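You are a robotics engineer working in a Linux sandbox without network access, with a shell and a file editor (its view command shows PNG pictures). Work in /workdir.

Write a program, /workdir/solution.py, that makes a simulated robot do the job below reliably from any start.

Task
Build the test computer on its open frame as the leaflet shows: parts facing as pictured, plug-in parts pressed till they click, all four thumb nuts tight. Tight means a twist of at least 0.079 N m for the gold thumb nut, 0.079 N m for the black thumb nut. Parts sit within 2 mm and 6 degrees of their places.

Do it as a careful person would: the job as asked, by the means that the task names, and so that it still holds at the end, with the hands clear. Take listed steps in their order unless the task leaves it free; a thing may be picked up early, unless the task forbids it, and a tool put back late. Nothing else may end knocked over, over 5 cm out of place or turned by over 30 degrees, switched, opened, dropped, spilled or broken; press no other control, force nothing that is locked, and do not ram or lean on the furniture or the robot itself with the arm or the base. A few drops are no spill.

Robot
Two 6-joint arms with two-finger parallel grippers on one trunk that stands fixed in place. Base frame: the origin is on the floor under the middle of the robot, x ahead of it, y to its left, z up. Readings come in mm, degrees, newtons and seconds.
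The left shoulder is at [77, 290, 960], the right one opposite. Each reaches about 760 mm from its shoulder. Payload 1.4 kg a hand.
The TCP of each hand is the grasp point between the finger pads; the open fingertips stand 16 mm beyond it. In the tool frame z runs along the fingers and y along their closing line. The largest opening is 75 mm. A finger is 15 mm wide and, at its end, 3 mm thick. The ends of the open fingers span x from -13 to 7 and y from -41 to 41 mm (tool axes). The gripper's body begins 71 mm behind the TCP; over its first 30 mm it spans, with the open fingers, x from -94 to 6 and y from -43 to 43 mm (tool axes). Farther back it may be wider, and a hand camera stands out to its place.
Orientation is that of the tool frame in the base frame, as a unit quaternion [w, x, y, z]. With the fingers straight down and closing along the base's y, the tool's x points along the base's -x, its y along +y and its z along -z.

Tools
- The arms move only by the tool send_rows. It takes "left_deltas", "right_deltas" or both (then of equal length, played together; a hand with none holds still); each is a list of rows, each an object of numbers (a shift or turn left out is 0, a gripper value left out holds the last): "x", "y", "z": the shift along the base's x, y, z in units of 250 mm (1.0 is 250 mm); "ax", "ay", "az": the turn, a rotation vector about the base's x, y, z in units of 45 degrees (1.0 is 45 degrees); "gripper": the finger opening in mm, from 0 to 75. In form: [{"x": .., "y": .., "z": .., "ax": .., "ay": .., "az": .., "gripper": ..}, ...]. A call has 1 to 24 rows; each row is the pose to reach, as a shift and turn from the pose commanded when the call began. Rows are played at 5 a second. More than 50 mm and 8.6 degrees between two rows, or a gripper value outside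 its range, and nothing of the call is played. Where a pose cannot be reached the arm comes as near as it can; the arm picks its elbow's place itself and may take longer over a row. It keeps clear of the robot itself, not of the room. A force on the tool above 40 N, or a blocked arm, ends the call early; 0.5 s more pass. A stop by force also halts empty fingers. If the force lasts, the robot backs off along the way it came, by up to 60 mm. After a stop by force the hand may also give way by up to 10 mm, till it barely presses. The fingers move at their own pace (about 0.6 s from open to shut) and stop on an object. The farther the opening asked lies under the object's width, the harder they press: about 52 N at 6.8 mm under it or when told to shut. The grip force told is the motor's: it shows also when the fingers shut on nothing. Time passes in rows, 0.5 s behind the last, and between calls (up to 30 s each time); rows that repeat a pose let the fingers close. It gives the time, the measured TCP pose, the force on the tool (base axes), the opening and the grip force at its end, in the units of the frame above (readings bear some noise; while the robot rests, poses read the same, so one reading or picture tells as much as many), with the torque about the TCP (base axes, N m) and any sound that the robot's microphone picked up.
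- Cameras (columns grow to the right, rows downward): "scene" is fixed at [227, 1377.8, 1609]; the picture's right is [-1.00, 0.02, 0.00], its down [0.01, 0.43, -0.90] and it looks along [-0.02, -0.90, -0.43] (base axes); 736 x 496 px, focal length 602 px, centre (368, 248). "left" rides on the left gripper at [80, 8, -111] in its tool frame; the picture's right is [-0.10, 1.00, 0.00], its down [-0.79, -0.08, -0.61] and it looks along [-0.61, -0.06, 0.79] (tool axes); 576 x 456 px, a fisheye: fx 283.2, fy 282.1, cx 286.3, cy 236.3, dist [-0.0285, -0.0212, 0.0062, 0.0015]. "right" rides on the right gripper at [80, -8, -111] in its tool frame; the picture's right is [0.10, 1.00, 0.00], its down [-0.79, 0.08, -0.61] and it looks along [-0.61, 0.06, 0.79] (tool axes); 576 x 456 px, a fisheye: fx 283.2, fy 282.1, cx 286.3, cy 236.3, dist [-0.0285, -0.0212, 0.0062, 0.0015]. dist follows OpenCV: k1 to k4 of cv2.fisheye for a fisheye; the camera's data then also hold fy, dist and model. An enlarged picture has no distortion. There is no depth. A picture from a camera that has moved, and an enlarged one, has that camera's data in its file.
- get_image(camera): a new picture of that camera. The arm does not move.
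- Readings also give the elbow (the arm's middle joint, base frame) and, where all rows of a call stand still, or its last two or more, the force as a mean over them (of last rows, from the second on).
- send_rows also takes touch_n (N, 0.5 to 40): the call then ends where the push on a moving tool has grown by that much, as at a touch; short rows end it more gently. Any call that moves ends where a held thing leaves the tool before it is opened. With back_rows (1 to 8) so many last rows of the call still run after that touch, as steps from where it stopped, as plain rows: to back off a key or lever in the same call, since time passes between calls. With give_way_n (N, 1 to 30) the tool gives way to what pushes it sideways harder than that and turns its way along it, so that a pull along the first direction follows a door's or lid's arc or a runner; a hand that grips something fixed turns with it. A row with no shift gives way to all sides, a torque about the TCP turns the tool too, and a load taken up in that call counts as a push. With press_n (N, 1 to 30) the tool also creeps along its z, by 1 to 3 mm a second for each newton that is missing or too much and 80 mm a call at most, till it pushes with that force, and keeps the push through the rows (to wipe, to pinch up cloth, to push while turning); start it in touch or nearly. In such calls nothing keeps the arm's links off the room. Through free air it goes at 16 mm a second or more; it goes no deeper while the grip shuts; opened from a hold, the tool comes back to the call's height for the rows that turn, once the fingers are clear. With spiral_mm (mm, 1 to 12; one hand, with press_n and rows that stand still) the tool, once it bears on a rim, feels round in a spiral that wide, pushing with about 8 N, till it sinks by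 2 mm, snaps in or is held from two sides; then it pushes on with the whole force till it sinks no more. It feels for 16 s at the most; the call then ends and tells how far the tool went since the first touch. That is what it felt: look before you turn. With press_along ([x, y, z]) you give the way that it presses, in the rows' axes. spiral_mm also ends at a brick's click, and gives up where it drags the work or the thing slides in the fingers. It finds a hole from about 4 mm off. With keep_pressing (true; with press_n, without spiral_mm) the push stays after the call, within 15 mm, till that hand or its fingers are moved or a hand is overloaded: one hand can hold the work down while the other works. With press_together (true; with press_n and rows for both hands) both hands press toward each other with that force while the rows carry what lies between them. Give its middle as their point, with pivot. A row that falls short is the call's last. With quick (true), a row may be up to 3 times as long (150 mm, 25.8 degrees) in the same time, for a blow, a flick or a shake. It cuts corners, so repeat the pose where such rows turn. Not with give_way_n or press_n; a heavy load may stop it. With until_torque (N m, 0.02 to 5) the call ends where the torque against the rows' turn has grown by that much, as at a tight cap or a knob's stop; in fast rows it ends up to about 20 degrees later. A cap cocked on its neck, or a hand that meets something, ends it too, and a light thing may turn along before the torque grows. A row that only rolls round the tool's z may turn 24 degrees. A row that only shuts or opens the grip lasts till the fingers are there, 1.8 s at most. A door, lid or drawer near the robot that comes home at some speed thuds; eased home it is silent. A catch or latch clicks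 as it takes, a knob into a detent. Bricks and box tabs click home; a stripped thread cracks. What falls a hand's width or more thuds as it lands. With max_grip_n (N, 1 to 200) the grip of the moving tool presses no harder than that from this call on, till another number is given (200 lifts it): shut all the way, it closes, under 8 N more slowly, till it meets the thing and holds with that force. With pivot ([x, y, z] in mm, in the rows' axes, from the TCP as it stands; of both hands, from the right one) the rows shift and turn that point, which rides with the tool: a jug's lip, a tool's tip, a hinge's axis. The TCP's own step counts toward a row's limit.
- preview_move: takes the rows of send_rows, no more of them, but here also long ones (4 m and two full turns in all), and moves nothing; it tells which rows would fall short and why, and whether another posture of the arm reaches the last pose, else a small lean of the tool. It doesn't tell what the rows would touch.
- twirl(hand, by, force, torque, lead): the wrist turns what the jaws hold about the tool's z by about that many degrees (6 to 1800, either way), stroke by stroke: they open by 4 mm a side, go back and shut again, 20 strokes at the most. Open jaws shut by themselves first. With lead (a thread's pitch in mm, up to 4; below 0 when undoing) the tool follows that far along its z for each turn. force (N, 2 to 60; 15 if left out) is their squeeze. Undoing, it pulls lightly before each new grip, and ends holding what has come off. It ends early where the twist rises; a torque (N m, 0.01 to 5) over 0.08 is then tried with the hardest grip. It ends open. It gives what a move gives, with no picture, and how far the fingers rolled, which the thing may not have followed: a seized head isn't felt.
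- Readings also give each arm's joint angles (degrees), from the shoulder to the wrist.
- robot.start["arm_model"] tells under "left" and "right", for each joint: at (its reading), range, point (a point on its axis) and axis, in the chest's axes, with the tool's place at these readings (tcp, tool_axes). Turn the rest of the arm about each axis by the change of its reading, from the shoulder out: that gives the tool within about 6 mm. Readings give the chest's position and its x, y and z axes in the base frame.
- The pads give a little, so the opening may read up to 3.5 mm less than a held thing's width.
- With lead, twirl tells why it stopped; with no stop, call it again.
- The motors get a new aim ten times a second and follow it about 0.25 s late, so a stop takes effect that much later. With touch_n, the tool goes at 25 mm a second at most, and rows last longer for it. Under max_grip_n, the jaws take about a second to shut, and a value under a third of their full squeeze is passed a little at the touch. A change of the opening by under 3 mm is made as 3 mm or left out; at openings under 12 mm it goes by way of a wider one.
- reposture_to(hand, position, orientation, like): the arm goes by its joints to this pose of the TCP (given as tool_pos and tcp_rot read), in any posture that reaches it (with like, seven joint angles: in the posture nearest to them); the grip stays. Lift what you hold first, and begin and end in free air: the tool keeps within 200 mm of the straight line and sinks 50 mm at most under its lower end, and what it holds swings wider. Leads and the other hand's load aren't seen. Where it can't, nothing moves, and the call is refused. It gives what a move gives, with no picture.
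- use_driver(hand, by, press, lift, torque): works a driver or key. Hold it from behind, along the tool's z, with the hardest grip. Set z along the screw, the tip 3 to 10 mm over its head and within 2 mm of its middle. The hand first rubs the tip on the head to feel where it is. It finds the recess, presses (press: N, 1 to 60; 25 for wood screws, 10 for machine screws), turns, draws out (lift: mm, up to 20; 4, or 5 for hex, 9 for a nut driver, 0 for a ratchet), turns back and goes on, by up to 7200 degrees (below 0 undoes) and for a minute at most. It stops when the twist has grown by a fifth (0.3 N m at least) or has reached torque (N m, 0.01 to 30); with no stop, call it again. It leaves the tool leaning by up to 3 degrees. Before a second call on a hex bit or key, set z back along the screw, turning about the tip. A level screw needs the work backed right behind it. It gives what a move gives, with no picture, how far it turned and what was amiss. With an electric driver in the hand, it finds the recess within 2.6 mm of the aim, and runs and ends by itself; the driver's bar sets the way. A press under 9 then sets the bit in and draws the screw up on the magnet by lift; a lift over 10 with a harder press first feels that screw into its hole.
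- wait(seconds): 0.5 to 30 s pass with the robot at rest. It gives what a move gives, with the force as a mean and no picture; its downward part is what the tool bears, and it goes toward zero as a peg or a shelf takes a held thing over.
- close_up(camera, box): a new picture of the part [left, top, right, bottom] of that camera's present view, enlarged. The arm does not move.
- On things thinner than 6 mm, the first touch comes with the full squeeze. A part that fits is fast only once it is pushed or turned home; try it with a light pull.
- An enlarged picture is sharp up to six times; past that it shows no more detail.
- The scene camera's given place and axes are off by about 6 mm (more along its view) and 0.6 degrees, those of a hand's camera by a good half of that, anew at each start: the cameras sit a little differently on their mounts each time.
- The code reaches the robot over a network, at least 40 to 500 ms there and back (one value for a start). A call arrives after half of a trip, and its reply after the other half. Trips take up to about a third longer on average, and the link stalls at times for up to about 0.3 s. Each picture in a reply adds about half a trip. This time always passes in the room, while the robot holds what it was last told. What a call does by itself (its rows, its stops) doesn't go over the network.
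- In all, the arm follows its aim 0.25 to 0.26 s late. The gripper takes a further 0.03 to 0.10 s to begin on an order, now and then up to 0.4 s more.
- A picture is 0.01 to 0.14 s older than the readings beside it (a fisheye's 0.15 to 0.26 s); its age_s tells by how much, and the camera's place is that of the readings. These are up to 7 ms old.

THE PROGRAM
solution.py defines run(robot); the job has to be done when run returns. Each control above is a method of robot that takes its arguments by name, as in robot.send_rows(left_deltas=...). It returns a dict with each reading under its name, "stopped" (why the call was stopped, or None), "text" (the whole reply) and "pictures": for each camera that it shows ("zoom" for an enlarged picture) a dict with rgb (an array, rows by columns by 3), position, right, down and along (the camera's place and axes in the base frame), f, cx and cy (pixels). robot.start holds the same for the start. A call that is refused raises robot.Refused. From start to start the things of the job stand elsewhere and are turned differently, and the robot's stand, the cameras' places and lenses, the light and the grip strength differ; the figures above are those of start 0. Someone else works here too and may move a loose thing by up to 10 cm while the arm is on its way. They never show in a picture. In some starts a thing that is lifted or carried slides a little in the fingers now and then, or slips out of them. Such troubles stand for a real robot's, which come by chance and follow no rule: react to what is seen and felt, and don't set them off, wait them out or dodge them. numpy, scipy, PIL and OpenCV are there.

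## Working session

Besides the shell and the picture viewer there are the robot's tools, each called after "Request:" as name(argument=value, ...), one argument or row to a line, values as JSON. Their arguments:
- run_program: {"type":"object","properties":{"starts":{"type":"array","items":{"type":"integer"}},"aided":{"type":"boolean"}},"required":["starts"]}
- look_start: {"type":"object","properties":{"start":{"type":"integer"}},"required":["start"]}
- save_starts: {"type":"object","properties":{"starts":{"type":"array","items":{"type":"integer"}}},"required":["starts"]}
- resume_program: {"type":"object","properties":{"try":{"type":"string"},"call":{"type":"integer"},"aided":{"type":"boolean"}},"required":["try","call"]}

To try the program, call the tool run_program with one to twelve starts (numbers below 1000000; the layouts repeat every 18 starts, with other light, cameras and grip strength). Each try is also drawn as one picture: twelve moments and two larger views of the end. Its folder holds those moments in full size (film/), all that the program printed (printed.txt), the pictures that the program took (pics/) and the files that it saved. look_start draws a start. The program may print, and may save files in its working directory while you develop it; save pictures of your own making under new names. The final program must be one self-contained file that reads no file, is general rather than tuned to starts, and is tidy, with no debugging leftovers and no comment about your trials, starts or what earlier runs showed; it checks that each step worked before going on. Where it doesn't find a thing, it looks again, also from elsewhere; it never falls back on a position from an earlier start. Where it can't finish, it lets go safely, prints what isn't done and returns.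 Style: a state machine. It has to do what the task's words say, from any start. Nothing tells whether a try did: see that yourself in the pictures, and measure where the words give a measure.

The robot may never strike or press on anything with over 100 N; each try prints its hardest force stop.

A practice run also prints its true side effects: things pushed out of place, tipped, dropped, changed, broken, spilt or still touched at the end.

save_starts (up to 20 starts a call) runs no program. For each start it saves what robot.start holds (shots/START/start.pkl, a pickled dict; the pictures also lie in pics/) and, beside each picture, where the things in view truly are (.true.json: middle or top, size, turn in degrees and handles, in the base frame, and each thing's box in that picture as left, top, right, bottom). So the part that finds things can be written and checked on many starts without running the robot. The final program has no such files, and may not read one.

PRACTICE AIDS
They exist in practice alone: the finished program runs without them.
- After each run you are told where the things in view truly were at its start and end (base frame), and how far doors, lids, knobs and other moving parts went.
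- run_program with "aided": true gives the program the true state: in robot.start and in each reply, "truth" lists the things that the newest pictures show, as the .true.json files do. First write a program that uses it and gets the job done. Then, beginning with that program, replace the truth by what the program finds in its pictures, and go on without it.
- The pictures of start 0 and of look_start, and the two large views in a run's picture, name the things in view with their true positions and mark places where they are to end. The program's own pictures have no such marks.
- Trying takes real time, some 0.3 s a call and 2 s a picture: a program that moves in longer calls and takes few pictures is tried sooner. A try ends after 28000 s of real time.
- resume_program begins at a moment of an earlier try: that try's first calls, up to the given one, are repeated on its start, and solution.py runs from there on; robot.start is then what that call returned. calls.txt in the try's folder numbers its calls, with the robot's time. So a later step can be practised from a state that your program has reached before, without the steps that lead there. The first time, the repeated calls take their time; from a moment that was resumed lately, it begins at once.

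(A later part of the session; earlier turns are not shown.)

```bash
cd /workdir; cat src/f_arm.py src/g_sight.py
```

```text
# ---------------------------------------------------------------------- arms

class Trouble(Exception):
    """A step did not go as it should."""


class Arm:
    """One arm. Poses given to it are true ones: it allows for calibration, friction, load and soft joints."""

    STIFFNESS = np.array([80.0, 80.0, 80.0, 10.0, 10.0, 10.0]) * 1000 * np.pi / 180
    LAG = np.array([0.25, 0.75, 0.6, 0.55, 0.45, 0.33])
    RUN_UP = np.array([0.35, 0.8, 0.8, 0.8, 0.7, 0.7])

    def __init__(self, robot, side, belief):
        self.robot, self.side, self.chain = robot, side, Chain(side)
        self.posture, self.clicks = Posture(np.zeros(6), np.zeros(6)), 0
        self.note(robot.start)
        self.aim = self.posture.q.copy()
        self.lens = View(robot.start["pictures"][side])
        self.calibration = Calibration(self.chain, inverse(self.chain.tool(self.aim)) @ self.lens.read, belief)
        self.leads = np.array([-self.LAG, self.LAG])
        self.resting = self.chain.joints(pose((350, 430 * self.chain.mirror, 1000), hand_axes(10 * self.chain.mirror, 8)))
        self.goal, self.load, self.gain, self.oriented, self.watching = self.aim.copy(), None, np.ones(3), False, False

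    @property
    def tool(self):
        return self.calibration.tool(self.posture)

    @property
    def eye(self):
        return self.calibration.eye(self.posture)

    def note(self, reply):
        w, x, y, z = reply[self.side + "_tcp_rot"]
        self.posture.q = self.chain.joints(pose(reply[self.side + "_tool_pos"], Rotation.from_quat((x, y, z, w)).as_matrix()))
        self.opening, self.force = reply[self.side + "_gripper_width"], np.array(reply[self.side + "_ft_force"])
        self.moment = np.array(reply[self.side + "_moment"])
        self.reply, self.heard = reply, " ".join(line for line in reply["text"].splitlines() if line.startswith("heard"))
        self.clicks += "click" in self.heard or "snap" in self.heard

    def picture(self, box=None):
        if box is None:
            picture = self.robot.get_image(camera=self.side)["pictures"][self.side]
        else:
            picture = self.robot.close_up(camera=self.side, box=[float(edge) for edge in box])["pictures"]["zoom"]
        view = View(picture, gain=self.gain)
        self.posture.q = self.chain.joints(view.read @ inverse(self.calibration.mount))
        self.calibration.wander(1.0)
        view.eye = self.eye
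        return view

    def yielding(self, q, force, point):
        """Degrees that the joints give way to a force at a point in the tool frame."""
        points, hinges, tool = self.chain.links(q)
        return (np.cross(apply(tool, point) - points, force) * hinges).sum(1) / self.STIFFNESS

    def command(self, q, way):
        """The joint command under which the arm stops at q when it comes from a given side."""
        aim = q + self.leads.mean(0) + way * (self.leads[1] - self.leads[0]) / 2
        if self.load is not None:
            aim = aim + self.yielding(q, UP * self.load.kind.weight, apply(self.load.local, self.load.kind.centre))
        return aim

    def play(self, aims, opening=None, **options):
        """Sends joint commands as rows."""
        aims = [np.clip(aim, np.maximum(JOINT_LOW, (-180, -180, 16, -180, -180, -180)) + 0.1, JOINT_HIGH - 0.1) for aim in aims]
        while aims:
            part, aims, start = aims[:24], aims[24:], self.chain.tool(self.aim)
            steps = [np.r_[(tool[:3, 3] - start[:3, 3]) / 250, turn_of(tool[:3, :3] @ start[:3, :3].T) / 45]
                     for tool in map(self.chain.tool, part)]
            rows = [dict(zip(("x", "y", "z", "ax", "ay", "az"), map(float, step))) for step in steps]
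            if opening is not None:
                rows[0]["gripper"] = opening
            self.note(self.robot.send_rows(**{self.side + "_deltas": rows}, **options))
            self.calibration.wander(np.abs(part[-1] - self.aim).max())
            for aim in part:
                self.posture.trend = np.clip(self.posture.trend + (aim - self.aim) / self.LAG, -1, 1)
                self.aim = aim
            if self.reply["stopped"] or "out of reach" in self.reply["text"]:
                reason = self.reply["stopped"] or "out of reach"
                self.relax()
                raise Trouble(f"the {self.side} arm was stopped: {reason}")

    def relax(self):
        """Makes the present pose the commanded one."""
        self.aim, self.goal = self.posture.q.copy(), self.posture.q.copy()
        tool = self.chain.tool(self.aim)
        x, y, z, w = Rotation.from_matrix(tool[:3, :3]).as_quat()
        self.note(self.robot.reposture_to(hand=self.side, position=tool[:3, 3].tolist(), orientation=[w, x, y, z]))

    def timed(self, aims, speed):
        """Rows along a string of commands that start and end gently. speed: millimetres a row at the most."""
        aims = np.array([self.aim, *aims])
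        shares = np.linspace(0, 1, 9)[1:, None]
        fine = np.vstack([aims[:1], *(a + shares * (b - a) for a, b in zip(aims, aims[1:]))])
        tools = [self.chain.tool(q) for q in fine]
        steps = [gap(a, b) for a, b in zip(tools, tools[1:])]
        clock = np.cumsum([0.0] + [max(far / speed, wide / min(7.5, speed / 3)) + 1e-9 for far, wide in steps])
        count = math.ceil(clock[-1]) + 2
        pace = np.minimum(np.minimum(np.arange(1, count + 1), np.arange(count, 0, -1)), 3.0)
        pace = np.full(count, 1.0) if count < 5 else pace
        while clock[-1] * pace.max() / pace.sum() > 1.0:
            pace = np.insert(pace, len(pace) // 2, pace.max())
        moments = np.cumsum(pace) / pace.sum() * clock[-1]
        rows = np.stack([np.interp(moments, clock, joint) for joint in fine.T], 1)
        return [*rows, rows[-1]]

    def commands(self, path):
        """Commands for a string of joint positions, each leading in the direction in which the joint moves."""
        aims, way, last = [], self.posture.trend, self.goal
        for q in path:
            way = np.clip(way + (q - last) / 0.1, -1, 1)
            aims.append(self.command(q, way))
            last = q
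        return aims

    def follow(self, path, speed=40.0):
        self.play(self.timed(self.commands(path), speed))
        self.goal = path[-1]

    def line(self, start, end):
        """Joint positions along the straight way between two poses."""
        count = math.ceil(max(gap(start, end)) / 8) + 1
        path = [self.calibration.exact(blend(start, end, share)) for share in np.linspace(0, 1, count + 1)[1:]]
        return [within_range(q) for q in path]

    def slide(self, tool, speed=12.0):
        self.follow(self.line(self.tool, tool), speed)

    def approach(self, tool, back):
        """Comes to a pose from a little way back, with every joint running up from a known side."""
        start = within_range(self.calibration.exact(shifted(tool, back)))
        step = self.calibration.exact(tool) - start
        way = np.where(np.abs(step) > 0.15, np.sign(step), (1, 1, 1, 1, 1, self.chain.mirror))
        q = self.calibration.exact(tool, way)
        behind = q - way * np.maximum(np.abs(step), self.RUN_UP)
        first, second, last = self.command(behind, -way), self.command(behind, way), self.command(q, way)
        count = max(4, math.ceil(norm(back) / 6))
        rows = self.timed([first], 15.0) + [second + (last - second) * share for share in np.linspace(0, 1, count + 1)]
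        self.play([*rows, last])
        self.goal = q
        if (self.tool - tool)[:3, 3] @ unit(back) < 2.5:
            self.learn_leads(q, (way > 0).astype(int))

    def learn_leads(self, q, side):
        effect = self.chain.jacobian(q) * np.repeat((1.0, 2.5), 3)[:, None]
        miss = np.clip(np.linalg.solve(effect.T @ effect + 0.8 * np.eye(6), effect.T @ effect @ (q - self.posture.q)), -1, 1)
        self.leads[side, np.arange(6)] += 0.5 * miss
        self.leads[1 - side, np.arange(6)] += 0.2 * miss
        self.leads = np.clip(self.leads, [-2.4 * self.LAG, 0 * self.LAG], [0 * self.LAG, 2.4 * self.LAG])

    def strength(self, q, point):
        """The hardest downward push at a point in the tool frame that the soft joints allow."""
        far, wide = gap(self.chain.tool(q), self.chain.tool(q + self.yielding(q, -20.0 * UP, point)))
        return 20.0 * min(112.0 / far, 18.5 / wide)

    def push(self, tool, force, point, rows=5):
        """Aims at a pose and leans toward it with a force that acts at a point in the tool frame."""
        q = self.calibration.exact(tool)
        aim = self.command(q, np.zeros(6)) + self.yielding(q, force, point)
        far, wide = gap(self.chain.tool(self.aim), self.chain.tool(aim))
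        rows = max(rows, math.ceil(max(far / 30, wide / 5)))
        self.play([self.aim + (aim - self.aim) * share for share in (*np.linspace(0, 1, rows + 1)[1:], 1.0)])
        self.goal = self.posture.q.copy()

    def lean_on(self, way, point):
        """Carries a push on to the hardest that the robot's own pressing gives, and lets it off."""
        q = self.posture.q
        creep = apply(self.chain.tool(q + self.yielding(q, way, point)) - self.chain.tool(q), point)
        self.play([self.aim] * 10, press_n=min(34.0 * unit(creep) @ way, 30.0), press_along=unit(creep).tolist())
        trace("leant", self.force, self.heard)
        self.relax()

    def haul(self, path, force, point):
        """Moves along joint positions against a force."""
        forces = np.broadcast_to(force, (len(path), 3))
        aims = [aim + self.yielding(q, load, point) for aim, q, load in zip(self.commands(path), path, forces)]
        self.play(self.timed(aims, 6.0))
        self.goal = self.posture.q.copy()

    def stir(self, tool, radius, force, point):
        """Presses down at a pose while going round it in ever smaller circles."""
        angles = np.radians(np.arange(0, 22 * 50, 50))
        ways = np.c_[np.cos(angles), np.sin(angles), 0 * angles]
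        sizes = np.linspace(1.0, 0.25, len(ways))
        path = [self.calibration.exact(shifted(tool, radius * size * way)) for size, way in zip(sizes, ways)]
        forces = [force * (0.25 * size * np.cross(UP, way) - UP) for size, way in zip(sizes, ways)]
        aims = [aim + self.yielding(q, load, point) for aim, q, load in zip(self.commands(path), path, forces)]
        q = self.calibration.exact(tool)
        self.play([*aims, *[self.command(q, np.zeros(6)) + self.yielding(q, -force * UP, point)] * 2])
        self.goal = self.posture.q.copy()

    def spin(self, tool, angle, step, force=np.zeros(3), middle=None, opening=None):
        """Turns the hand from a pose about a vertical axis, by so many degrees a row, after setting the fingers."""
        count, middle = math.ceil(abs(angle) / step), tool[:3, 3] if middle is None else middle
        shares = np.r_[0.5, np.arange(1.5, count + 1), count + 1] / (count + 1)
        path = [self.calibration.exact(turned_about(tool, middle, rz(angle * share))) for share in shares]
        aims = [aim + self.yielding(q, force, np.zeros(3)) for aim, q in zip(self.commands(path), path)]
        self.play([self.aim] * (opening is not None) + [*aims, aims[-1]], opening, quick=step > 7)
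        self.goal = path[-1]

    def grip(self, opening):
        self.note(self.robot.send_rows(**{self.side + "_deltas": [{"gripper": float(np.clip(opening, 0, 75))}] * 2}))


def within_range(q):
    return np.clip(q, np.maximum(JOINT_LOW, (-180, -180, 18, -180, -180, -180)), JOINT_HIGH)


# --------------------------------------------------------------------- scene

def in_holder(name, height=5.0, axes=None):
    return pose(np.add(RACK_AT, (*HOLDERS[name][:2], height)), axes)


STORED = [("mainboard", pose((0, 0, 21.6)), (1.5, 1.5, 0.3, 0.3, 0.3, 1.0)),
          ("processor", pose((-150, 60, 16)), (4, 4, 0.3, 0.5, 0.5, 7)),
          ("contact frame", pose((-150, -35, 16)), (8, 5, 1.5, 1, 8, 3)),
          ("memory", in_holder("near memory", 4, ry(3.4)), (0.5, 0.5, 0.5, 0.4, 3, 0.4)),
          ("memory", in_holder("far memory", 4, ry(-3.4)), (0.5, 0.5, 0.5, 0.4, 3, 0.4)),
          ("power module", in_holder("power", 4), (0.5, 0.5, 0.5, 2, 0.5, 0.7)),
          ("drive", in_holder("drive", 4), (0.5, 1.0, 0.5, 2, 0.5, 0.7)),
          ("card", in_holder("card", 4), (0.5, 1.0, 0.5, 3, 0.5, 0.5)),
          ("cooler", in_holder("cooler", 4), (1, 1, 0.5, 1, 1, 1)),
          ("fan", in_holder("fan", 44), (1, 1, 0.5, 1, 2, 1))]
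LANDMARKS = (("mainboard",), ("memory", "power module", "drive", "card"))
LOOSE = ["frame", "heat sink", "gold nut", "gold nut", "button", "black nut", "black nut"]
STILL, STANDING = np.zeros((6, 6)), variances((0.1, 0.1, 0.02, 0.02, 0.02, 0.05))
SETTLED, NUDGED = variances((0.8, 0.8, 0.1, 0.2, 0.2, 1.5)), variances((6.0, 6.0, 0.2, 0.1, 0.1, 4.0))
SLIDING, SLIPPED = variances((0.15, 0.05, 0.15, 0.08, 0.3, 0.08)), variances((5.0, 0.7, 5.0, 2.0, 14.0, 2.0))
UNSURE, TOPPLED = variances((1.5, 0.1, 1.5, 0.3, 1.5, 0.3)), variances((3.0, 3.0, 3.0, 6.0, 6.0, 5.0))
LYING, TILTED = np.array([1.0, 1.0, 0.3, 0.5, 0.5, 1.0]), np.array([1.0, 1.0, 4.0, 8.0, 8.0, 1.0])


def across_sight(view, point):
    return np.linalg.svd((point - view.eye[:3, 3])[None])[2][1:]


class Scene:
    """The bench and all that is on it, kept up to date from the hands' pictures."""

    def __init__(self, robot):
        self.belief = Belief()
        self.arms = [Arm(robot, side, self.belief) for side in ("left", "right")]
        common = np.zeros((6, len(self.belief.covariance)))
        for arm in self.arms:
            common[:, arm.calibration.slot][:, Calibration.STAND] = lever(pose((500, 0, BENCH_TOP)), arm.chain.base).T
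        self.belief.covariance += common.T @ variances((40, 40, 8, 0.7, 0.7, 2.5)) @ common
        self.kinds = catalogue()
        self.mat = mat_model()
        self.bench = Thing("bench", Kind(joined([(self.mat, pose()), *trays()]), MAT, 0.0), self.belief)
        stocks = [[(self.kinds[name].shape, stored) for name, stored, _ in STORED if name in names] for names in LANDMARKS]
        self.landmarks = [Thing("tray", Kind(joined([tray, *stock]), TRAY, 0.0), self.belief) for tray, stock in zip(trays(), stocks)]
        self.fingers = Thing("fingers", Kind(hand_shape(75.0), FINGER, 0.0), self.belief)
        self.things = [Thing(name, self.kinds[name], self.belief) for name in [entry[0] for entry in STORED] + LOOSE]
        self.computer = self.named("frame")[0]

    def named(self, name):
        return [thing for thing in self.things if thing.name == name]

    def placed(self):
        return [thing for thing in self.things if thing.local is not None]

    def is_loose(self, thing):
        """Whether a thing is out of the places in the trays."""
        return not any(name == thing.name and norm((self.bench.pose @ stored - thing.pose)[:3, 3]) < 25 for name, stored, _ in STORED)

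    def scenery(self, *without):
        """Shapes and poses of all that a camera may see."""
        hands = [(hand_shape(round(arm.opening, 1)), arm.tool) for arm in self.arms if self.fingers not in without]
        if any(thing in self.landmarks for thing in without):
            return [(self.mat, self.bench.pose), *hands]
        return [(thing.shape, thing.pose) for thing in [self.bench, *self.placed()]
                if thing.local is not None and thing not in without] + hands

    # ---- measuring

    def match(self, arm, view, thing, change=STILL):
        """Fits a thing to a picture, as widely as the doubt about it and a change since the last look ask."""
        view.eye = arm.eye
        middle, radius = thing.middle, min(thing.shape.radius, 150.0)
        own = thing.rows(middle)[:, thing.slot]
        rows = thing.rows(middle) - arm.calibration.eye_rows(arm.posture, middle)
        sight = middle - view.eye[:3, 3]
        noise = variances([0.08] * 3 + [math.degrees(0.08 / radius)] * 3) + own @ change @ own.T
        noise[:3, :3] += np.outer(sight, sight) * (0.14 / radius + 1.0 / radius ** 2) ** 2
        match = Match([view], thing.shape, thing.pose, self.belief.doubt(rows) + noise, self.scenery(thing)).solve()
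        match.rows, match.change, match.colours = rows, change, match.colouring()
        match.quality = math.sqrt(match.support * match.colours) * (match.count >= 8)
        match.good = match.quality >= np.interp(match.doubt, (1.0, 4.0), (0.3, 0.42)) and match.surprise < 7.0
        return match

    def adopt(self, thing, match):
        self.belief.loosen(thing, match.change)
        self.belief.learn(match.rows, match.prior, match.twist, match.covariance)

    def measure(self, arm, view, thing, change=STILL, upset=None, least=0.0):
        """Measures a thing that may have moved a little or, if that fits clearly better, a good deal."""
        match = self.match(arm, view, thing, change)
        if upset is not None and (match.quality < 0.62 or match.surprise > 4.0):
            wide = self.match(arm, view, thing, upset)
            match = wide if wide.good and (wide.quality > match.quality + 0.06 or not match.good) else match
        good = match.good and match.quality >= least
        trace("measure", thing.name + "*" * (match.change is upset), match, good, view, self)
        if good and not (thing.hand is arm and thing.seen and match.moved < 0.1):
            self.adopt(thing, match)
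            view.eye, thing.seen = arm.eye, True
        return good

    def exposure(self, view, thing, frame=None):
        """The share of a thing that is in a picture and not hidden."""
        points = apply(thing.pose if frame is None else frame, thing.shape.edges.mean(1)[::len(thing.shape.edges) // 60 + 1])
        reach = np.linalg.norm(points - view.eye[:3, 3], axis=1)
        depth = cast(self.scenery(thing), view.eye[:3, 3], unit(points - view.eye[:3, 3]))[0]
        return np.mean(view.shows(view.project(points)) & (depth > reach - 5))

    def zoom(self, arm, points, margin=10.0):
        """An enlarged picture of some points and their surroundings."""
        lens = arm.lens
        lens.eye = arm.eye
        pixels = lens.project(np.asarray(points))
        low, high = pixels.min(0), pixels.max(0)
        least = max(48.0 * (lens.rays((low + high) / 2) @ lens.eye[:3, 2]) ** 2, 16.0)
        half = min(max((high - low).max() / 2 + margin / lens.grain(np.mean(points, axis=0)), least), 200.0)
        middle = np.clip((low + high) / 2, half + 1, lens.size - half - 1)
        return self.picture(arm, [*(middle - half), *(middle + half)])

    def picture(self, arm, box=None):
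        """A new picture, with its exposure and tint set by what is known to be in it."""
        view = arm.picture(box)
        if arm.oriented:
            pixels = np.stack(np.meshgrid(*(np.linspace(4, size - 5, 24) for size in view.size)), -1).reshape(-1, 2)
            _, colour, normal, _ = cast(self.scenery(), view.eye[:3, 3], view.rays(pixels))
            expected, seen = shaded(colour, normal), sample(view.blurred(1.5), pixels)
            good = ~np.isnan(expected[:, 0]) & (likeness(seen, expected) > 0.25) & view.shows(pixels)
            if good.sum() > 40:
                view.rgb, view.blurs = view.rgb * np.float32(np.median((expected[good] + 5) / (seen[good] + 5), axis=0)), {}
        return view

    def look_at(self, arm, thing, change=STILL, upset=None, least=0.0):
        """Measures a thing in an enlarged picture."""
        doubt = self.belief.doubt(thing.rows(thing.middle) - arm.calibration.eye_rows(arm.posture, thing.middle)) + change
        margin = (8.0 if upset is None else 14.0) + min(1.5 * math.sqrt(np.trace(doubt[:3, :3])), 30.0)
        return self.measure(arm, self.zoom(arm, apply(thing.pose, thing.shape.corners), margin), thing, change, upset, least)

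    # ---- getting to know the cameras and the bench

    def calibrate(self, arm):
        """Learns from the fingers how the camera sits, and from the mat how it tints."""
        view = arm.picture()
        pixels = np.stack(np.meshgrid(*(np.arange(0, size, 4) for size in view.size)), -1).reshape(-1, 2)
        colours = sample(view.rgb, pixels[view.rays(pixels)[:, 2] < -0.5])
        mat = colours[likeness(colours, np.array(MAT, float)) > 0.5]
        if len(mat) > 200:
            arm.gain = arm.gain * MAT / np.median(mat, axis=0)
        self.fingers.shape = hand_shape(round(arm.opening, 1))
        self.fingers.put(pose(), STILL, arm)
        tips = [(x, y * (arm.opening / 2 + 10), z) for x, z in ((7, TIP), (-30, -20)) for y in (-1, 1)]
        return self.measure(arm, self.zoom(arm, apply(arm.tool, tips)), self.fingers)

    def orient(self, arm):
        """Finds the trays in an arm's first pictures, with the help of the parts stored on them."""
        view = arm.picture()
        if self.bench.local is None:
            arm.oriented = any(self.try_bench(arm, view, pixel) for pixel in self.spots(view, self.kinds["mainboard"], None))
            for thing, (_, stored, spread) in zip(self.things, STORED if arm.oriented else ()):
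                thing.put(self.bench.pose @ stored, variances(spread))
            return
        for tray in sorted(self.landmarks, key=lambda tray: view.grain(tray.middle)):
            view.eye = arm.eye
            if self.exposure(view, tray) > 0.75 and view.grain(tray.middle) < 1.7:
                arm.oriented |= self.look_at(arm, tray, least=0.55)

    def try_bench(self, arm, view, pixel):
        """Takes a green patch for the mainboard on its tray, and sees whether that fits."""
        stored, before = STORED[0][1], self.belief.covariance.copy()
        point = view.on_level(pixel, BENCH_TOP + stored[2, 3])
        for thing in (self.bench, *self.landmarks):
            thing.put(pose(point - stored[:3, 3]), STILL)
        self.belief.tie(across_sight(view, point) @ arm.calibration.eye_rows(arm.posture, point)[:3], np.eye(2) * 20.0 ** 2)
        if not self.look_at(arm, self.landmarks[0], least=0.58):
            self.bench.local, self.belief.covariance = None, before
            return False
        offset = arm.calibration.values[:3] * (1, 1, 0)
        for thing in (self.bench, *self.landmarks):
            thing.local = shifted(thing.local, -offset)
        for each in self.arms:
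            each.calibration.values[:3] -= offset
        return True

    # ---- finding things

    def ground(self, view):
        """For a grid of pixels: the colours expected, and where nothing new can be made out."""
        grid = np.stack(np.meshgrid(*(np.arange(0, size, 2) for size in view.size)), -1)
        x, y, _ = np.moveaxis(apply(inverse(self.bench.pose), view.on_level(grid, BENCH_TOP + 20)), -1, 0)
        inside = (x > BENCH_X[0] - 60) & (x < 330) & (y > BENCH_Y[0] - 50) & (y < BENCH_Y[1] + 30) & view.shows(grid)
        expected = np.full((*inside.shape, 3), np.nan)
        _, colour, normal, _ = cast(self.scenery(), view.eye[:3, 3], view.rays(grid[inside]))
        expected[inside] = shaded(colour, normal)
        return expected

    def spots(self, view, kind, expected):
        """Pixels where a patch of the kind's colour shows that nothing known accounts for."""
        seen = view.blurred(0.7)[::2, ::2]
        like = likeness(seen, kind.mark)
        if expected is not None and kind.shape.radius < 20:
            like = np.maximum(like, likeness(seen, 0.75 * kind.mark + 0.25 * expected))
        mask = like > 0.4
        if expected is not None:
            known = np.isnan(expected[..., 0]) | (likeness(np.nan_to_num(expected), kind.mark) > 0.4)
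            mask &= (like > likeness(seen, expected)) & ~known
        size = 1 + 2 * (kind.shape.radius > 40)
        mask = cv2.morphologyEx(mask.astype(np.uint8), cv2.MORPH_OPEN, np.ones((2, 2) if size == 1 else (size, size)))
        mask = cv2.morphologyEx(mask, cv2.MORPH_CLOSE, np.ones((size, size)))
        _, _, stats, centres = cv2.connectedComponentsWithStats(mask)
        found = []
        for cells, pixel in zip(stats[1:, cv2.CC_STAT_AREA], 2 * centres[1:]):
            area = cells * (2 * view.grain(view.on_level(pixel, BENCH_TOP + 10))) ** 2
            if 0.1 * kind.patch < area < 6 * kind.shape.radius ** 2 and view.rays(pixel)[2] < -0.25:
                found.append((abs(math.log(area / kind.patch)), pixel))
        return [pixel for _, pixel in sorted(found, key=lambda entry: entry[0])[:4]]

    def support(self, point):
        """Height of what lies under a point."""
        fixed = [(thing.shape, thing.pose) for thing in (self.bench, self.computer) if thing.local is not None]
        offsets = np.array([(0, 0, 0), (4, 0, 0), (-4, 0, 0), (0, 4, 0), (0, -4, 0)])
        drops = [cast(fixed, np.r_[point[:2], BENCH_TOP + 300] + offset, -UP[None])[0][0] for offset in offsets]
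        return BENCH_TOP + 300 - min(np.median(drops), 300.0)

    def guesses(self, view, thing, ray):
        """Rated resting poses that put the thing's coloured patch on a ray: the best ones, and the best on each side."""
        kind, origin, others = thing.kind, view.eye[:3, 3], self.scenery(thing)
        random = np.random.default_rng(0)
        jitter = random.normal(size=(48, 6)) * (*[0.1 * kind.shape.radius + 0.5] * 2, 0, 0, 0, 8)
        rated = []
        for rank, rest in enumerate(kind.rests):
            height = apply(rest, kind.mark_at)[2]
            floor = self.support(origin + ray * (BENCH_TOP + height - origin[2]) / ray[2])
            point = origin + ray * (floor + height - origin[2]) / ray[2]
            for yaw in range(0, 360 // kind.repeats if abs(rest[2, 2]) > 0.99 else 360, 30):
                frame = pose(axes=rz(yaw)) @ rest
                frame = shifted(frame, point - apply(frame, kind.mark_at))
                frames = twisted(frame, apply(frame, kind.shape.middle), jitter)
                scores = Pattern(view, kind.shape, frame, others).rate(frames)
                rated.append((scores.max() * (1.0 if rank == 0 else 0.96), frames[scores.argmax()], rank))
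        rated.sort(key=lambda entry: -entry[0])
        ranks = [rank for *_, rank in rated]
        return [entry[:2] for k, entry in enumerate(rated) if k < 3 or ranks[:k].count(ranks[k]) < 1 + (len(kind.rests) < 4)]

    def try_pose(self, arm, view, thing, frame, spread):
        """Fits a thing from a guess that was read off this picture. Gives the fit and the belief that goes with it."""
        before = self.belief.covariance.copy()
        thing.put(frame, variances(spread * (80, 80, 1, 1, 1, 10)))
        rows = thing.rows(thing.middle) - arm.calibration.eye_rows(arm.posture, thing.middle)
        self.belief.tie(across_sight(view, thing.middle) @ rows[:3], np.eye(2) * (0.06 * thing.shape.radius + 0.6) ** 2)
        match = self.match(arm, view, thing)
        match.belief, self.belief.covariance, thing.local = self.belief.covariance, before, None
        return match

    def identify(self, arm, view, thing, pixel):
        """Looks whether a coloured patch is the thing, and how it lies."""
        ray = view.rays(pixel)
        guesses = self.guesses(view, thing, ray)
        if guesses[0][0] < 0.25:
            return False
        if thing.shape.radius < 90 * view.grain(guesses[0][1][:3, 3]):
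            view = self.zoom(arm, apply(guesses[0][1], thing.shape.corners), 0.5 * thing.shape.radius)
            guesses = self.guesses(view, thing, ray)
            if guesses[0][0] < 0.35:
                return False
        spread = TILTED if 30 < thing.shape.radius < 120 else LYING
        best = max((self.try_pose(arm, view, thing, frame, spread) for _, frame in guesses[:8]),
                   key=lambda match: match.quality + 0.03 * (lean(match.frame) < 30))
        good = best.quality >= (0.56 if thing.shape.radius < 20 else 0.52) and self.exposure(view, thing, best.frame) > 0.65
        trace("identify", thing.name, best, good, view, self)
        if good:
            self.belief.covariance, thing.local, thing.hand, thing.seen = best.belief, best.guess, None, True
            self.adopt(thing, best)
        return good

    def plainly_shown(self, view, thing):
        return view.grain(thing.middle) < 0.25 + 0.1 * min(thing.shape.radius, 14.0) and self.exposure(view, thing) > 0.7

    def looks_right(self, view, thing):
        """Whether the colours in a wide picture are much as the thing should make them."""
        jitter = np.random.default_rng(0).normal(size=(60, 6)) * (2.5, 2.5, 0.5, 0, 0, 1)
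        pattern = Pattern(view, thing.shape, thing.pose, self.scenery(thing))
        return pattern.rate(twisted(thing.pose, thing.middle, jitter)).max() > 0.42

    def scan(self, arm):
        """Takes a wide picture, checks what is known against it and looks in it for what is missing."""
        view = self.picture(arm)
        things = sorted(self.things, key=lambda thing: -thing.shape.radius)
        for thing in things:
            if thing.local is not None and thing.hand is None and self.plainly_shown(view, thing):
                if not (thing.seen and self.looks_right(view, thing)):
                    if not self.look_at(arm, thing, SETTLED if thing.seen else STILL, NUDGED if thing.seen else None, 0.38):
                        thing.forget()
                    view.eye = arm.eye
        expected = None
        for thing in things:
            if thing.local is None:
                expected = self.ground(view) if expected is None else expected
                if any(self.identify(arm, view, thing, pixel) for pixel in self.spots(view, thing.kind, expected)):
                    expected, view.eye = None, arm.eye
```

```bash
cd /workdir; cat src/h_plan.py | head -330
```

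```text
# ------------------------------------------------------------------ clearance

def sheet(corners, step):
    """Points spread over a quadrilateral."""
    a, b, c, d = np.array(corners, float)
    rows = np.linspace(0, 1, math.ceil(max(norm(d - a), norm(c - b)) / step) + 1)
    ends = [(a + share * (d - a), b + share * (c - b)) for share in rows]
    return np.vstack([np.linspace(first, last, math.ceil(norm(last - first) / step) + 1) for first, last in ends])


def skin(solid, step):
    """Points spread over the sides of a solid."""
    under, over = np.split(solid.corners, 2)
    sides = [(under[k - 1], under[k], over[k], over[k - 1]) for k in range(len(under))]
    points = np.vstack([sheet(side, step) for side in sides + ([under, over] if len(under) == 4 else [])])
    return points[spaced(points, range(len(points)), step / 2, len(points))]


class Glove:
    """Points on a shut hand, with the way each moves as it opens and the extra margin that it needs."""

    def __init__(self):
        groups = []
        for side in (1, -1):
            for k, (first, second) in enumerate(zip(FINGER_LEVELS, FINGER_LEVELS[1:])):
                for face in (2, 3):
                    corners = [(x, side * ring[face], ring[0]) for ring, xs in ((first, (first[1], 6.6)), (second, (6.6, second[1])))
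                               for x in xs]
                    groups.append((sheet(corners, 5.0 + 5 * k), side, k * (face - 2)))
            groups.append((sheet([(x, side * 25, z) for x, z in ((-94, -52), (7, -52), (7, -66), (-94, -66))], 14), side, 2))
        groups += [(skin(solid, 20.0), 0, 3) for solid in hand_body()]
        self.points = np.vstack([points for points, _, _ in groups])
        self.sides = np.concatenate([np.full(len(points), side) for points, side, _ in groups])
        self.extras = np.concatenate([np.full(len(points), extra) for points, _, extra in groups])
        self.few = np.unique(np.r_[ConvexHull(self.points + np.outer(self.sides, (0, 15, 0))).vertices])
        self.basis = np.c_[self.points, np.ones(len(self.points)), self.sides / 2].T.astype(np.float32)

    def at(self, tools, openings, chosen=slice(None)):
        frames = np.concatenate([tools[:, :3], tools[:, :3, 1:2] * openings[:, None, None]], 2, dtype=np.float32)
        basis = self.basis[:, chosen]
        return (frames.reshape(-1, 5) @ basis).reshape(len(tools), 3, basis.shape[1]).swapaxes(1, 2)


GLOVE = Glove()


class Relief:
    """The heights of a scene on a millimetre grid, widened by growing margins."""

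    CORNER, SIZE = np.array([150, -750]), np.array([850, 1500])
    WIDER, HIGHER = (1, 3, 5, 8, 12, 17), np.array([0.6, 1.0, 1.2, 4.0, 8.0, 12.0])
    GAPS = np.array([2.7, 4.7, 6.7])

    def __init__(self, things, base=None):
        self.plain = np.full(self.SIZE, BENCH_TOP - 200, np.float32) if base is None else base.plain.copy()
        for shape, frame in things:
            for solid in shape.solids:
                self.stamp(solid, frame)

    def maps(self):
        maps, heights = [], self.plain
        for step in range(1, self.WIDER[-1] + 1):
            heights = cv2.dilate(heights, cv2.getStructuringElement(cv2.MORPH_RECT if step % 2 else cv2.MORPH_CROSS, (3, 3)))
            if step in self.WIDER:
                maps.append(heights + np.float32(self.HIGHER[len(maps)]))
        return np.stack(maps)

    def stamp(self, solid, frame):
        corners = apply(frame, solid.corners)[:, :2] - self.CORNER
        low, high = (np.clip(limit, 0, self.SIZE).astype(int) for limit in (corners.min(0), corners.max(0) + 2))
        normals = solid.normals @ frame[:3, :3].T
        offsets = solid.offsets + normals @ frame[:3, 3] + 0.5 * np.hypot(normals[:, 0], normals[:, 1])
        x, y = (np.arange(a, b) + corner for a, b, corner in zip(low, high, self.CORNER))
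        rise = np.where(np.abs(normals[:, 2]) < 1e-5, 1e-5, normals[:, 2])
        bounds = (offsets - np.multiply.outer(x, normals[:, 0])[:, None] - np.multiply.outer(y, normals[:, 1])) / rise
        top, bottom = bounds[..., rise > 0].min(-1), bounds[..., rise < 0].max(-1)
        patch = self.plain[low[0]:high[0], low[1]:high[1]]
        np.maximum(patch, np.where(top >= bottom, top, -np.inf), out=patch)

    def cells(self, points):
        x, y = (np.clip(points[..., k] + float(0.5 - self.CORNER[k]), 0, float(self.SIZE[k] - 1)).astype(np.int32) for k in (0, 1))
        return x * int(self.SIZE[1]) + y

    def spaces(self, low, high):
        """For each cell, the distance to the nearest one whose height over the bench lies outside a range."""
        inside = (self.plain > BENCH_TOP + low) & (self.plain < BENCH_TOP + high)
        return cv2.distanceTransform(inside.astype(np.uint8), cv2.DIST_L2, 5)

    def heights(self, points):
        return self.plain.take(self.cells(points))

    def clear(self, points, margins):
        layers = np.minimum(margins, len(self.WIDER) - 1).astype(np.int32) * self.plain.size
        return (points[..., 2] >= self.maps.take(self.cells(points) + layers)).all(-1)

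    def room(self, tools, widths, grades=3):
        """For each hand pose, the widest of the finger gaps that is clear from above; -1 for none."""
        room, left = np.full(len(tools), -1), np.arange(len(tools))
        for grade, finger_gap in enumerate(self.GAPS[:grades]):
            for chosen in (GLOVE.few, slice(None)):
                fits = [self.clear(GLOVE.at(tools[part], np.minimum(widths[part] + 2 * finger_gap, 75), chosen),
                                   GLOVE.extras[chosen] + grade) for part in np.array_split(left, len(left) // 300 + 1)]
                left = left[np.concatenate(fits)]
            room[left] = grade
        return room


# --------------------------------------------------------------------- grasps

STAND_OFF = 55.0


def backed(distance):
    """The step of a hand back along its fingers."""
    return pose((0, 0, -distance))


class Grasps:
    """Tool poses in a thing's own frame, with the widths that the fingers meet, a cost and the widest finger gap for each."""

    def __init__(self, frames, widths, costs, rooms=None):
        self.frames, self.widths, self.costs = np.array(frames), np.array(widths, float), np.array(costs, float)
        self.rooms = np.full(len(self.costs), 2) if rooms is None else np.array(rooms)

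    def some(self, chosen):
        return Grasps(self.frames[chosen], self.widths[chosen], self.costs[chosen], self.rooms[chosen])


def grasps_at(pinch, kind):
    """Frame, width and cost of the ways to put the pads on two faces."""
    face, half = pinch.face, pinch.size / 2
    pad = np.array([(x, z) for z in np.arange(0.5, 27, 1.0) for x in np.arange(6.1, -5.9 - 0.87 * z, -1.0)])
    anchors = [np.zeros(2)] + [sign * half * axis * 0.7 for axis in np.eye(2)[half > 26] for sign in (1, -1)]
    for anchor, angle in itertools.product(anchors, np.radians(np.arange(0, 360, 15))):
        way = np.array([math.sin(angle), -math.cos(angle)])
        behind = (half + np.sign(way) * anchor) / (np.abs(way) + 1e-9)
        entry = int(behind[1] <= behind[0])
        for bite, flip in itertools.product(pinch.bites, (1, -1)):
            axes = np.c_[np.cross(flip * pinch.across, way @ face), flip * pinch.across, way @ face]
            tip = anchor + way * ((bite - 6.3 * abs(way[1 - entry])) / abs(way[entry]) - behind[entry])
            touching = tip + np.outer(pad[:, 0], face @ axes[:, 0]) - np.outer(pad[:, 1], way)
            touching = touching[(np.abs(touching) <= half).all(1)]
            if bite < pinch.size[entry] + 3 and len(touching) >= 30:
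                arm = norm(face @ (kind.centre - pinch.middle) - touching.mean(0))
                cost = (36 + 0.12 * arm * min(kind.weight, 4.0) + 0.25 * arm) / math.sqrt(min(len(touching), 300)) - 2.0
                yield pose(pinch.middle + (tip - TIP * way) @ face, axes), pinch.width, cost


def own_rooms(shape, frames, widths):
    """For each grasp, the widest of the finger gaps with which the hand slips over a shape; -1 for none."""
    rooms = np.full(len(frames), -1)
    for grade, finger_gap in enumerate(Relief.GAPS):
        good = np.flatnonzero(rooms == grade - 1)
        for back in (0, 12, 26, 45):
            points = GLOVE.at(frames[good] @ backed(back), np.minimum(widths[good] + 2 * finger_gap, 75))
            owner, spot = np.nonzero(((points > shape.low - 8) & (points < shape.high + 8)).all(-1))
            touch = [shape.distance(points[owner[part], spot[part]]) < 0.4 + 2.0 * GLOVE.extras[spot[part]]
                     for part in np.array_split(np.arange(len(owner)), len(owner) // 5000 + 1)]
            good = np.delete(good, owner[np.concatenate(touch)])
        rooms[good] = grade
    return rooms


@functools.lru_cache(maxsize=None)
def grasps_of(kind):
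    """The grasps that the hand can slip over the thing along its fingers."""
    grasps = Grasps(*zip(*(grasp for pinch in kind.pinches for grasp in grasps_at(pinch, kind))))
    grasps.rooms = own_rooms(kind.shape, grasps.frames, grasps.widths)
    return grasps.some(grasps.rooms >= 0)


def one_grasp(kind, frame, width):
    return Grasps([frame], [width], [0.0], np.maximum(own_rooms(kind.shape, frame[None], np.array([width])), 0))


def hands_apart(first, second):
    """Whether two hands keep clear of each other, for all pairs out of two sets of grasps."""
    grid, corner, step = hand_field()
    result = np.zeros((len(first.frames), len(second.frames)), bool)
    points = GLOVE.at(second.frames, second.widths + 14, slice(None, None, 3))
    for k, (frame, width) in enumerate(zip(first.frames, first.widths)):
        local = apply(inverse(frame), points)
        local[..., 1] = np.abs(local[..., 1]) - (width / 2 + 7) * (local[..., 2] > -66)
        cells = np.clip(np.rint((local - corner) / step), 0, np.array(grid.shape) - 1).astype(int)
        result[k] = (grid[tuple(np.moveaxis(cells, -1, 0))] > 7.0 + 3.0 * GLOVE.extras[::3]).all(1)
    return result


@functools.lru_cache(maxsize=None)
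def hand_field():
    """Distances from a shut hand on a grid."""
    corner, step = np.array([-140.0, -60.0, -240.0]), 4.0
    cells = np.stack(np.meshgrid(np.arange(72), np.arange(40), np.arange(76), indexing="ij"), -1)
    shape = hand_shape(0.0)
    return np.array([shape.distance(corner + step * layer.reshape(-1, 3)) for layer in cells]).reshape(72, 40, 76), corner, step


# ---------------------------------------------------------------------- routes

SHALLOWER = np.array([0.0, 1.5, 3.0])


class Move:
    """What to do next with a thing: the arm, its grasp, the thing's pose and the opening to come or go with."""

    def __init__(self, action, arm, grasp, width, place, opening, cost, shift=None):
        self.action, self.arm, self.grasp, self.width = action, arm, grasp, width
        self.place, self.opening, self.cost, self.shift = place, opening, cost, shift


class Planner:
    """Finds the cheapest way to bring a thing to a goal, regrasping it on the bench or in the air where needed."""

    REGRASP, HANDOVER = 12.0, 10.0

    def __init__(self, scene):
        self.scene, self.arms = scene, scene.arms

    def bare(self):
        return Relief([(self.scene.bench.shape, self.scene.bench.pose)])

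    def relief(self, *without, extra=()):
        things = [(thing.shape, thing.pose) for thing in self.scene.placed() if thing.hand is None and thing not in without]
        return Relief([*things, *extra], self.bare)

    def reach_costs(self, arm, tools):
        """How awkward tool poses are for an arm; infinite where it can't take them."""
        q = arm.calibration.roughly(tools)
        room = leeway(q)
        wrist = tools[..., :3, 3] - tools[..., :3, :3] @ WRIST_TO_TCP
        camera = placed(tools, np.array([[95.0, 0.0, -120.0]]))[..., 0, :]
        good = (room > 1.0) & (np.minimum(wrist[..., 0], camera[..., 0]) > 170)
        return np.where(good, 16.0 / (np.maximum(room, 0) + 2.0) + (np.maximum(60.0 - q[..., 2], 0) / 14) ** 2, np.inf)

    def standing_costs(self, grasps, places, relief, upright=1.0, care=1.0, steep=0.4):
        """Cost and finger room for each place, arm and grasp, for a thing that is taken or left from above."""
        tools = places[:, None] @ grasps.frames
        costs = np.full((len(places), 2, len(grasps.frames)), np.inf)
        where = np.nonzero(tools[..., 2, 2] < -steep)
        tools = tools[where]
        above = tools.copy()
        above[:, 2, 3] += 25.0
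        reach = np.array([np.where(arm.calibration.leeway(above) > -2, self.reach_costs(arm, tools), np.inf) for arm in self.arms])
        room = np.full(len(tools), -1)
        useful = np.isfinite(reach).any(0)
        room[useful] = np.minimum(relief.room(tools[useful], grasps.widths[where[1]][useful]), grasps.rooms[where[1]][useful])
        tilt = np.degrees(np.arccos(-np.maximum(tools[:, 2, 2], -1)))
        costs[where[0], :, where[1]] = (care * reach + np.array([2.5, 0.8, 0.0, np.inf])[room] + upright * (tilt / 35) ** 2
                                        + (upright - 1) * (tilt / 35) ** 4).T
        rooms = np.zeros((len(places), len(grasps.frames)), int)
        rooms[where] = room
        return costs, rooms

    def taking_costs(self, grasps, places, relief, whole):
        """The same for a hand that comes and goes along its fingers. whole: the scene with the thing itself."""
        costs, rooms = self.standing_costs(grasps, places, relief, steep=0.12)
        place, index = np.nonzero(np.isfinite(costs).any(1))
        tools = places[place] @ grasps.frames[index] @ backed(STAND_OFF)
        free = whole.room(tools, grasps.widths[index] + 2 * Relief.GAPS[rooms[place, index]], 1) >= 0
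        costs[place, :, index] += np.where([free & (arm.calibration.leeway(tools) > 0) for arm in self.arms], 0.0, np.inf).T
        return costs, rooms

    def free_spots(self, relief, radius, banned=None):
        """Bare places on the mat and the trays with room for a thing: some near each arm and some near both."""
        heights = relief.plain if banned is None else np.maximum(relief.plain, banned.plain)
        space = sum(cv2.distanceTransform((np.abs(heights - floor) < 1.0).astype(np.uint8), cv2.DIST_L2, 5)[::10, ::10]
                    for floor in (BENCH_TOP, BENCH_TOP + 4.0))
        inland = relief.spaces(-1.0, np.inf)[::10, ::10]
        cells = np.argwhere((space > radius + 12) & (inland > radius + 35))
        points = np.c_[cells * 10 + Relief.CORNER, heights[::10, ::10][tuple(cells.T)]]
        distances = [np.linalg.norm(points[:, :2] - arm.chain.base[:2], axis=1) for arm in self.arms]
        roominess = (3.0 * np.minimum(space - radius, 35) + 1.5 * np.minimum(inland - radius, 90))[tuple(cells.T)]
        chosen = [spaced(points, np.argsort(1.5 * np.abs(distance - 380) - roominess + 0.25 * np.abs(points[:, 1])), 60.0, count)
                  for distance, count in zip([*distances, np.maximum(*distances)], (4, 4, 3))]
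        return points[np.unique(np.concatenate(chosen)).astype(int)]

    def bench_places(self, kind, relief, rests, banned=None):
        spots = self.free_spots(relief, 0.8 * kind.shape.radius, banned)
        return np.array([pose(spot, rz(yaw)) @ rest for spot in spots for rest in rests for yaw in range(0, 360, 45)]).reshape(-1, 4, 4)

    def air_places(self, kind):
        count = 400
        random = np.random.default_rng(1)
        places = np.tile(np.eye(4), (count, 1, 1))
        places[:, :3, :3] = Rotation.random(count, random_state=1).as_matrix()
        middles = random.uniform((370, -50, 935), (470, 50, 965), (count, 3))
        places[:, :3, 3] = middles - places[:, :3, :3] @ kind.shape.middle
        return places

    def air_costs(self, grasps, places):
        """Cost for each place, arm and grasp of holding a thing in the air with the hand on its own side."""
        tools = places[:, None] @ grasps.frames
        costs = np.full((len(places), 2, len(grasps.frames)), np.inf)
        for k, arm in enumerate(self.arms):
            where = np.nonzero((tools[..., 2, 2] < -0.15) & (arm.chain.mirror * tools[..., 1, 2] < -0.1))
            costs[where[0], k, where[1]] = self.reach_costs(arm, tools[where]) + 1.0 + tools[where][:, 2, 2] + np.where(
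                arm.calibration.leeway(tools[where] @ backed(STAND_OFF)) > 3, 0, np.inf)
        return costs

    def plan(self, thing, goal, shunned=()):
        """The next move for a thing on the bench or in a hand, or None."""
        grasps = grasps_of(thing.kind)
        if thing.hand is None:
            start, rooms = self.taking_costs(grasps, thing.pose[None], self.relief(thing), self.relief())
            start = start[0] + grasps.costs + self.penalties(grasps, shunned)
        else:
            held = [one_grasp(thing.kind, inverse(thing.local) @ backed(back), thing.width) for back in SHALLOWER]
            grasps = Grasps(*(np.concatenate([getattr(each, field) for each in (*held, grasps)]) for field in vars(grasps)))
            grasps.costs[:len(held)] = np.inf
            start = np.full((2, len(grasps.frames)), np.inf)
            start[self.arms.index(thing.hand), :len(held)] = SHALLOWER ** 2
        if not np.isfinite(start).any():
            return None
        stations = [("deliver", *goal.options(self, thing, grasps))]
        ahead = {"deliver": stations[0][2]}
        if (start + ahead["deliver"].min(0, initial=np.inf)).min() > start.min() + goal.good_enough:
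            stations += self.detours(thing, grasps, start, ahead, shunned)
        totals = [ahead[action] + start for action, *_ in stations]
        choice = int(np.argmin([total.min(initial=np.inf) for total in totals]))
        if not np.isfinite(totals[choice]).any():
            return None
        action, places, _, leaving = stations[choice]
        place, side, index = np.unravel_index(totals[choice].argmin(), totals[choice].shape)
        cost, width = totals[choice].min(), grasps.widths[index]
        if thing.hand is None:
            return Move("pick", self.arms[side], grasps.frames[index], width, thing.pose, width + 2 * Relief.GAPS[rooms[0, index]], cost)
```

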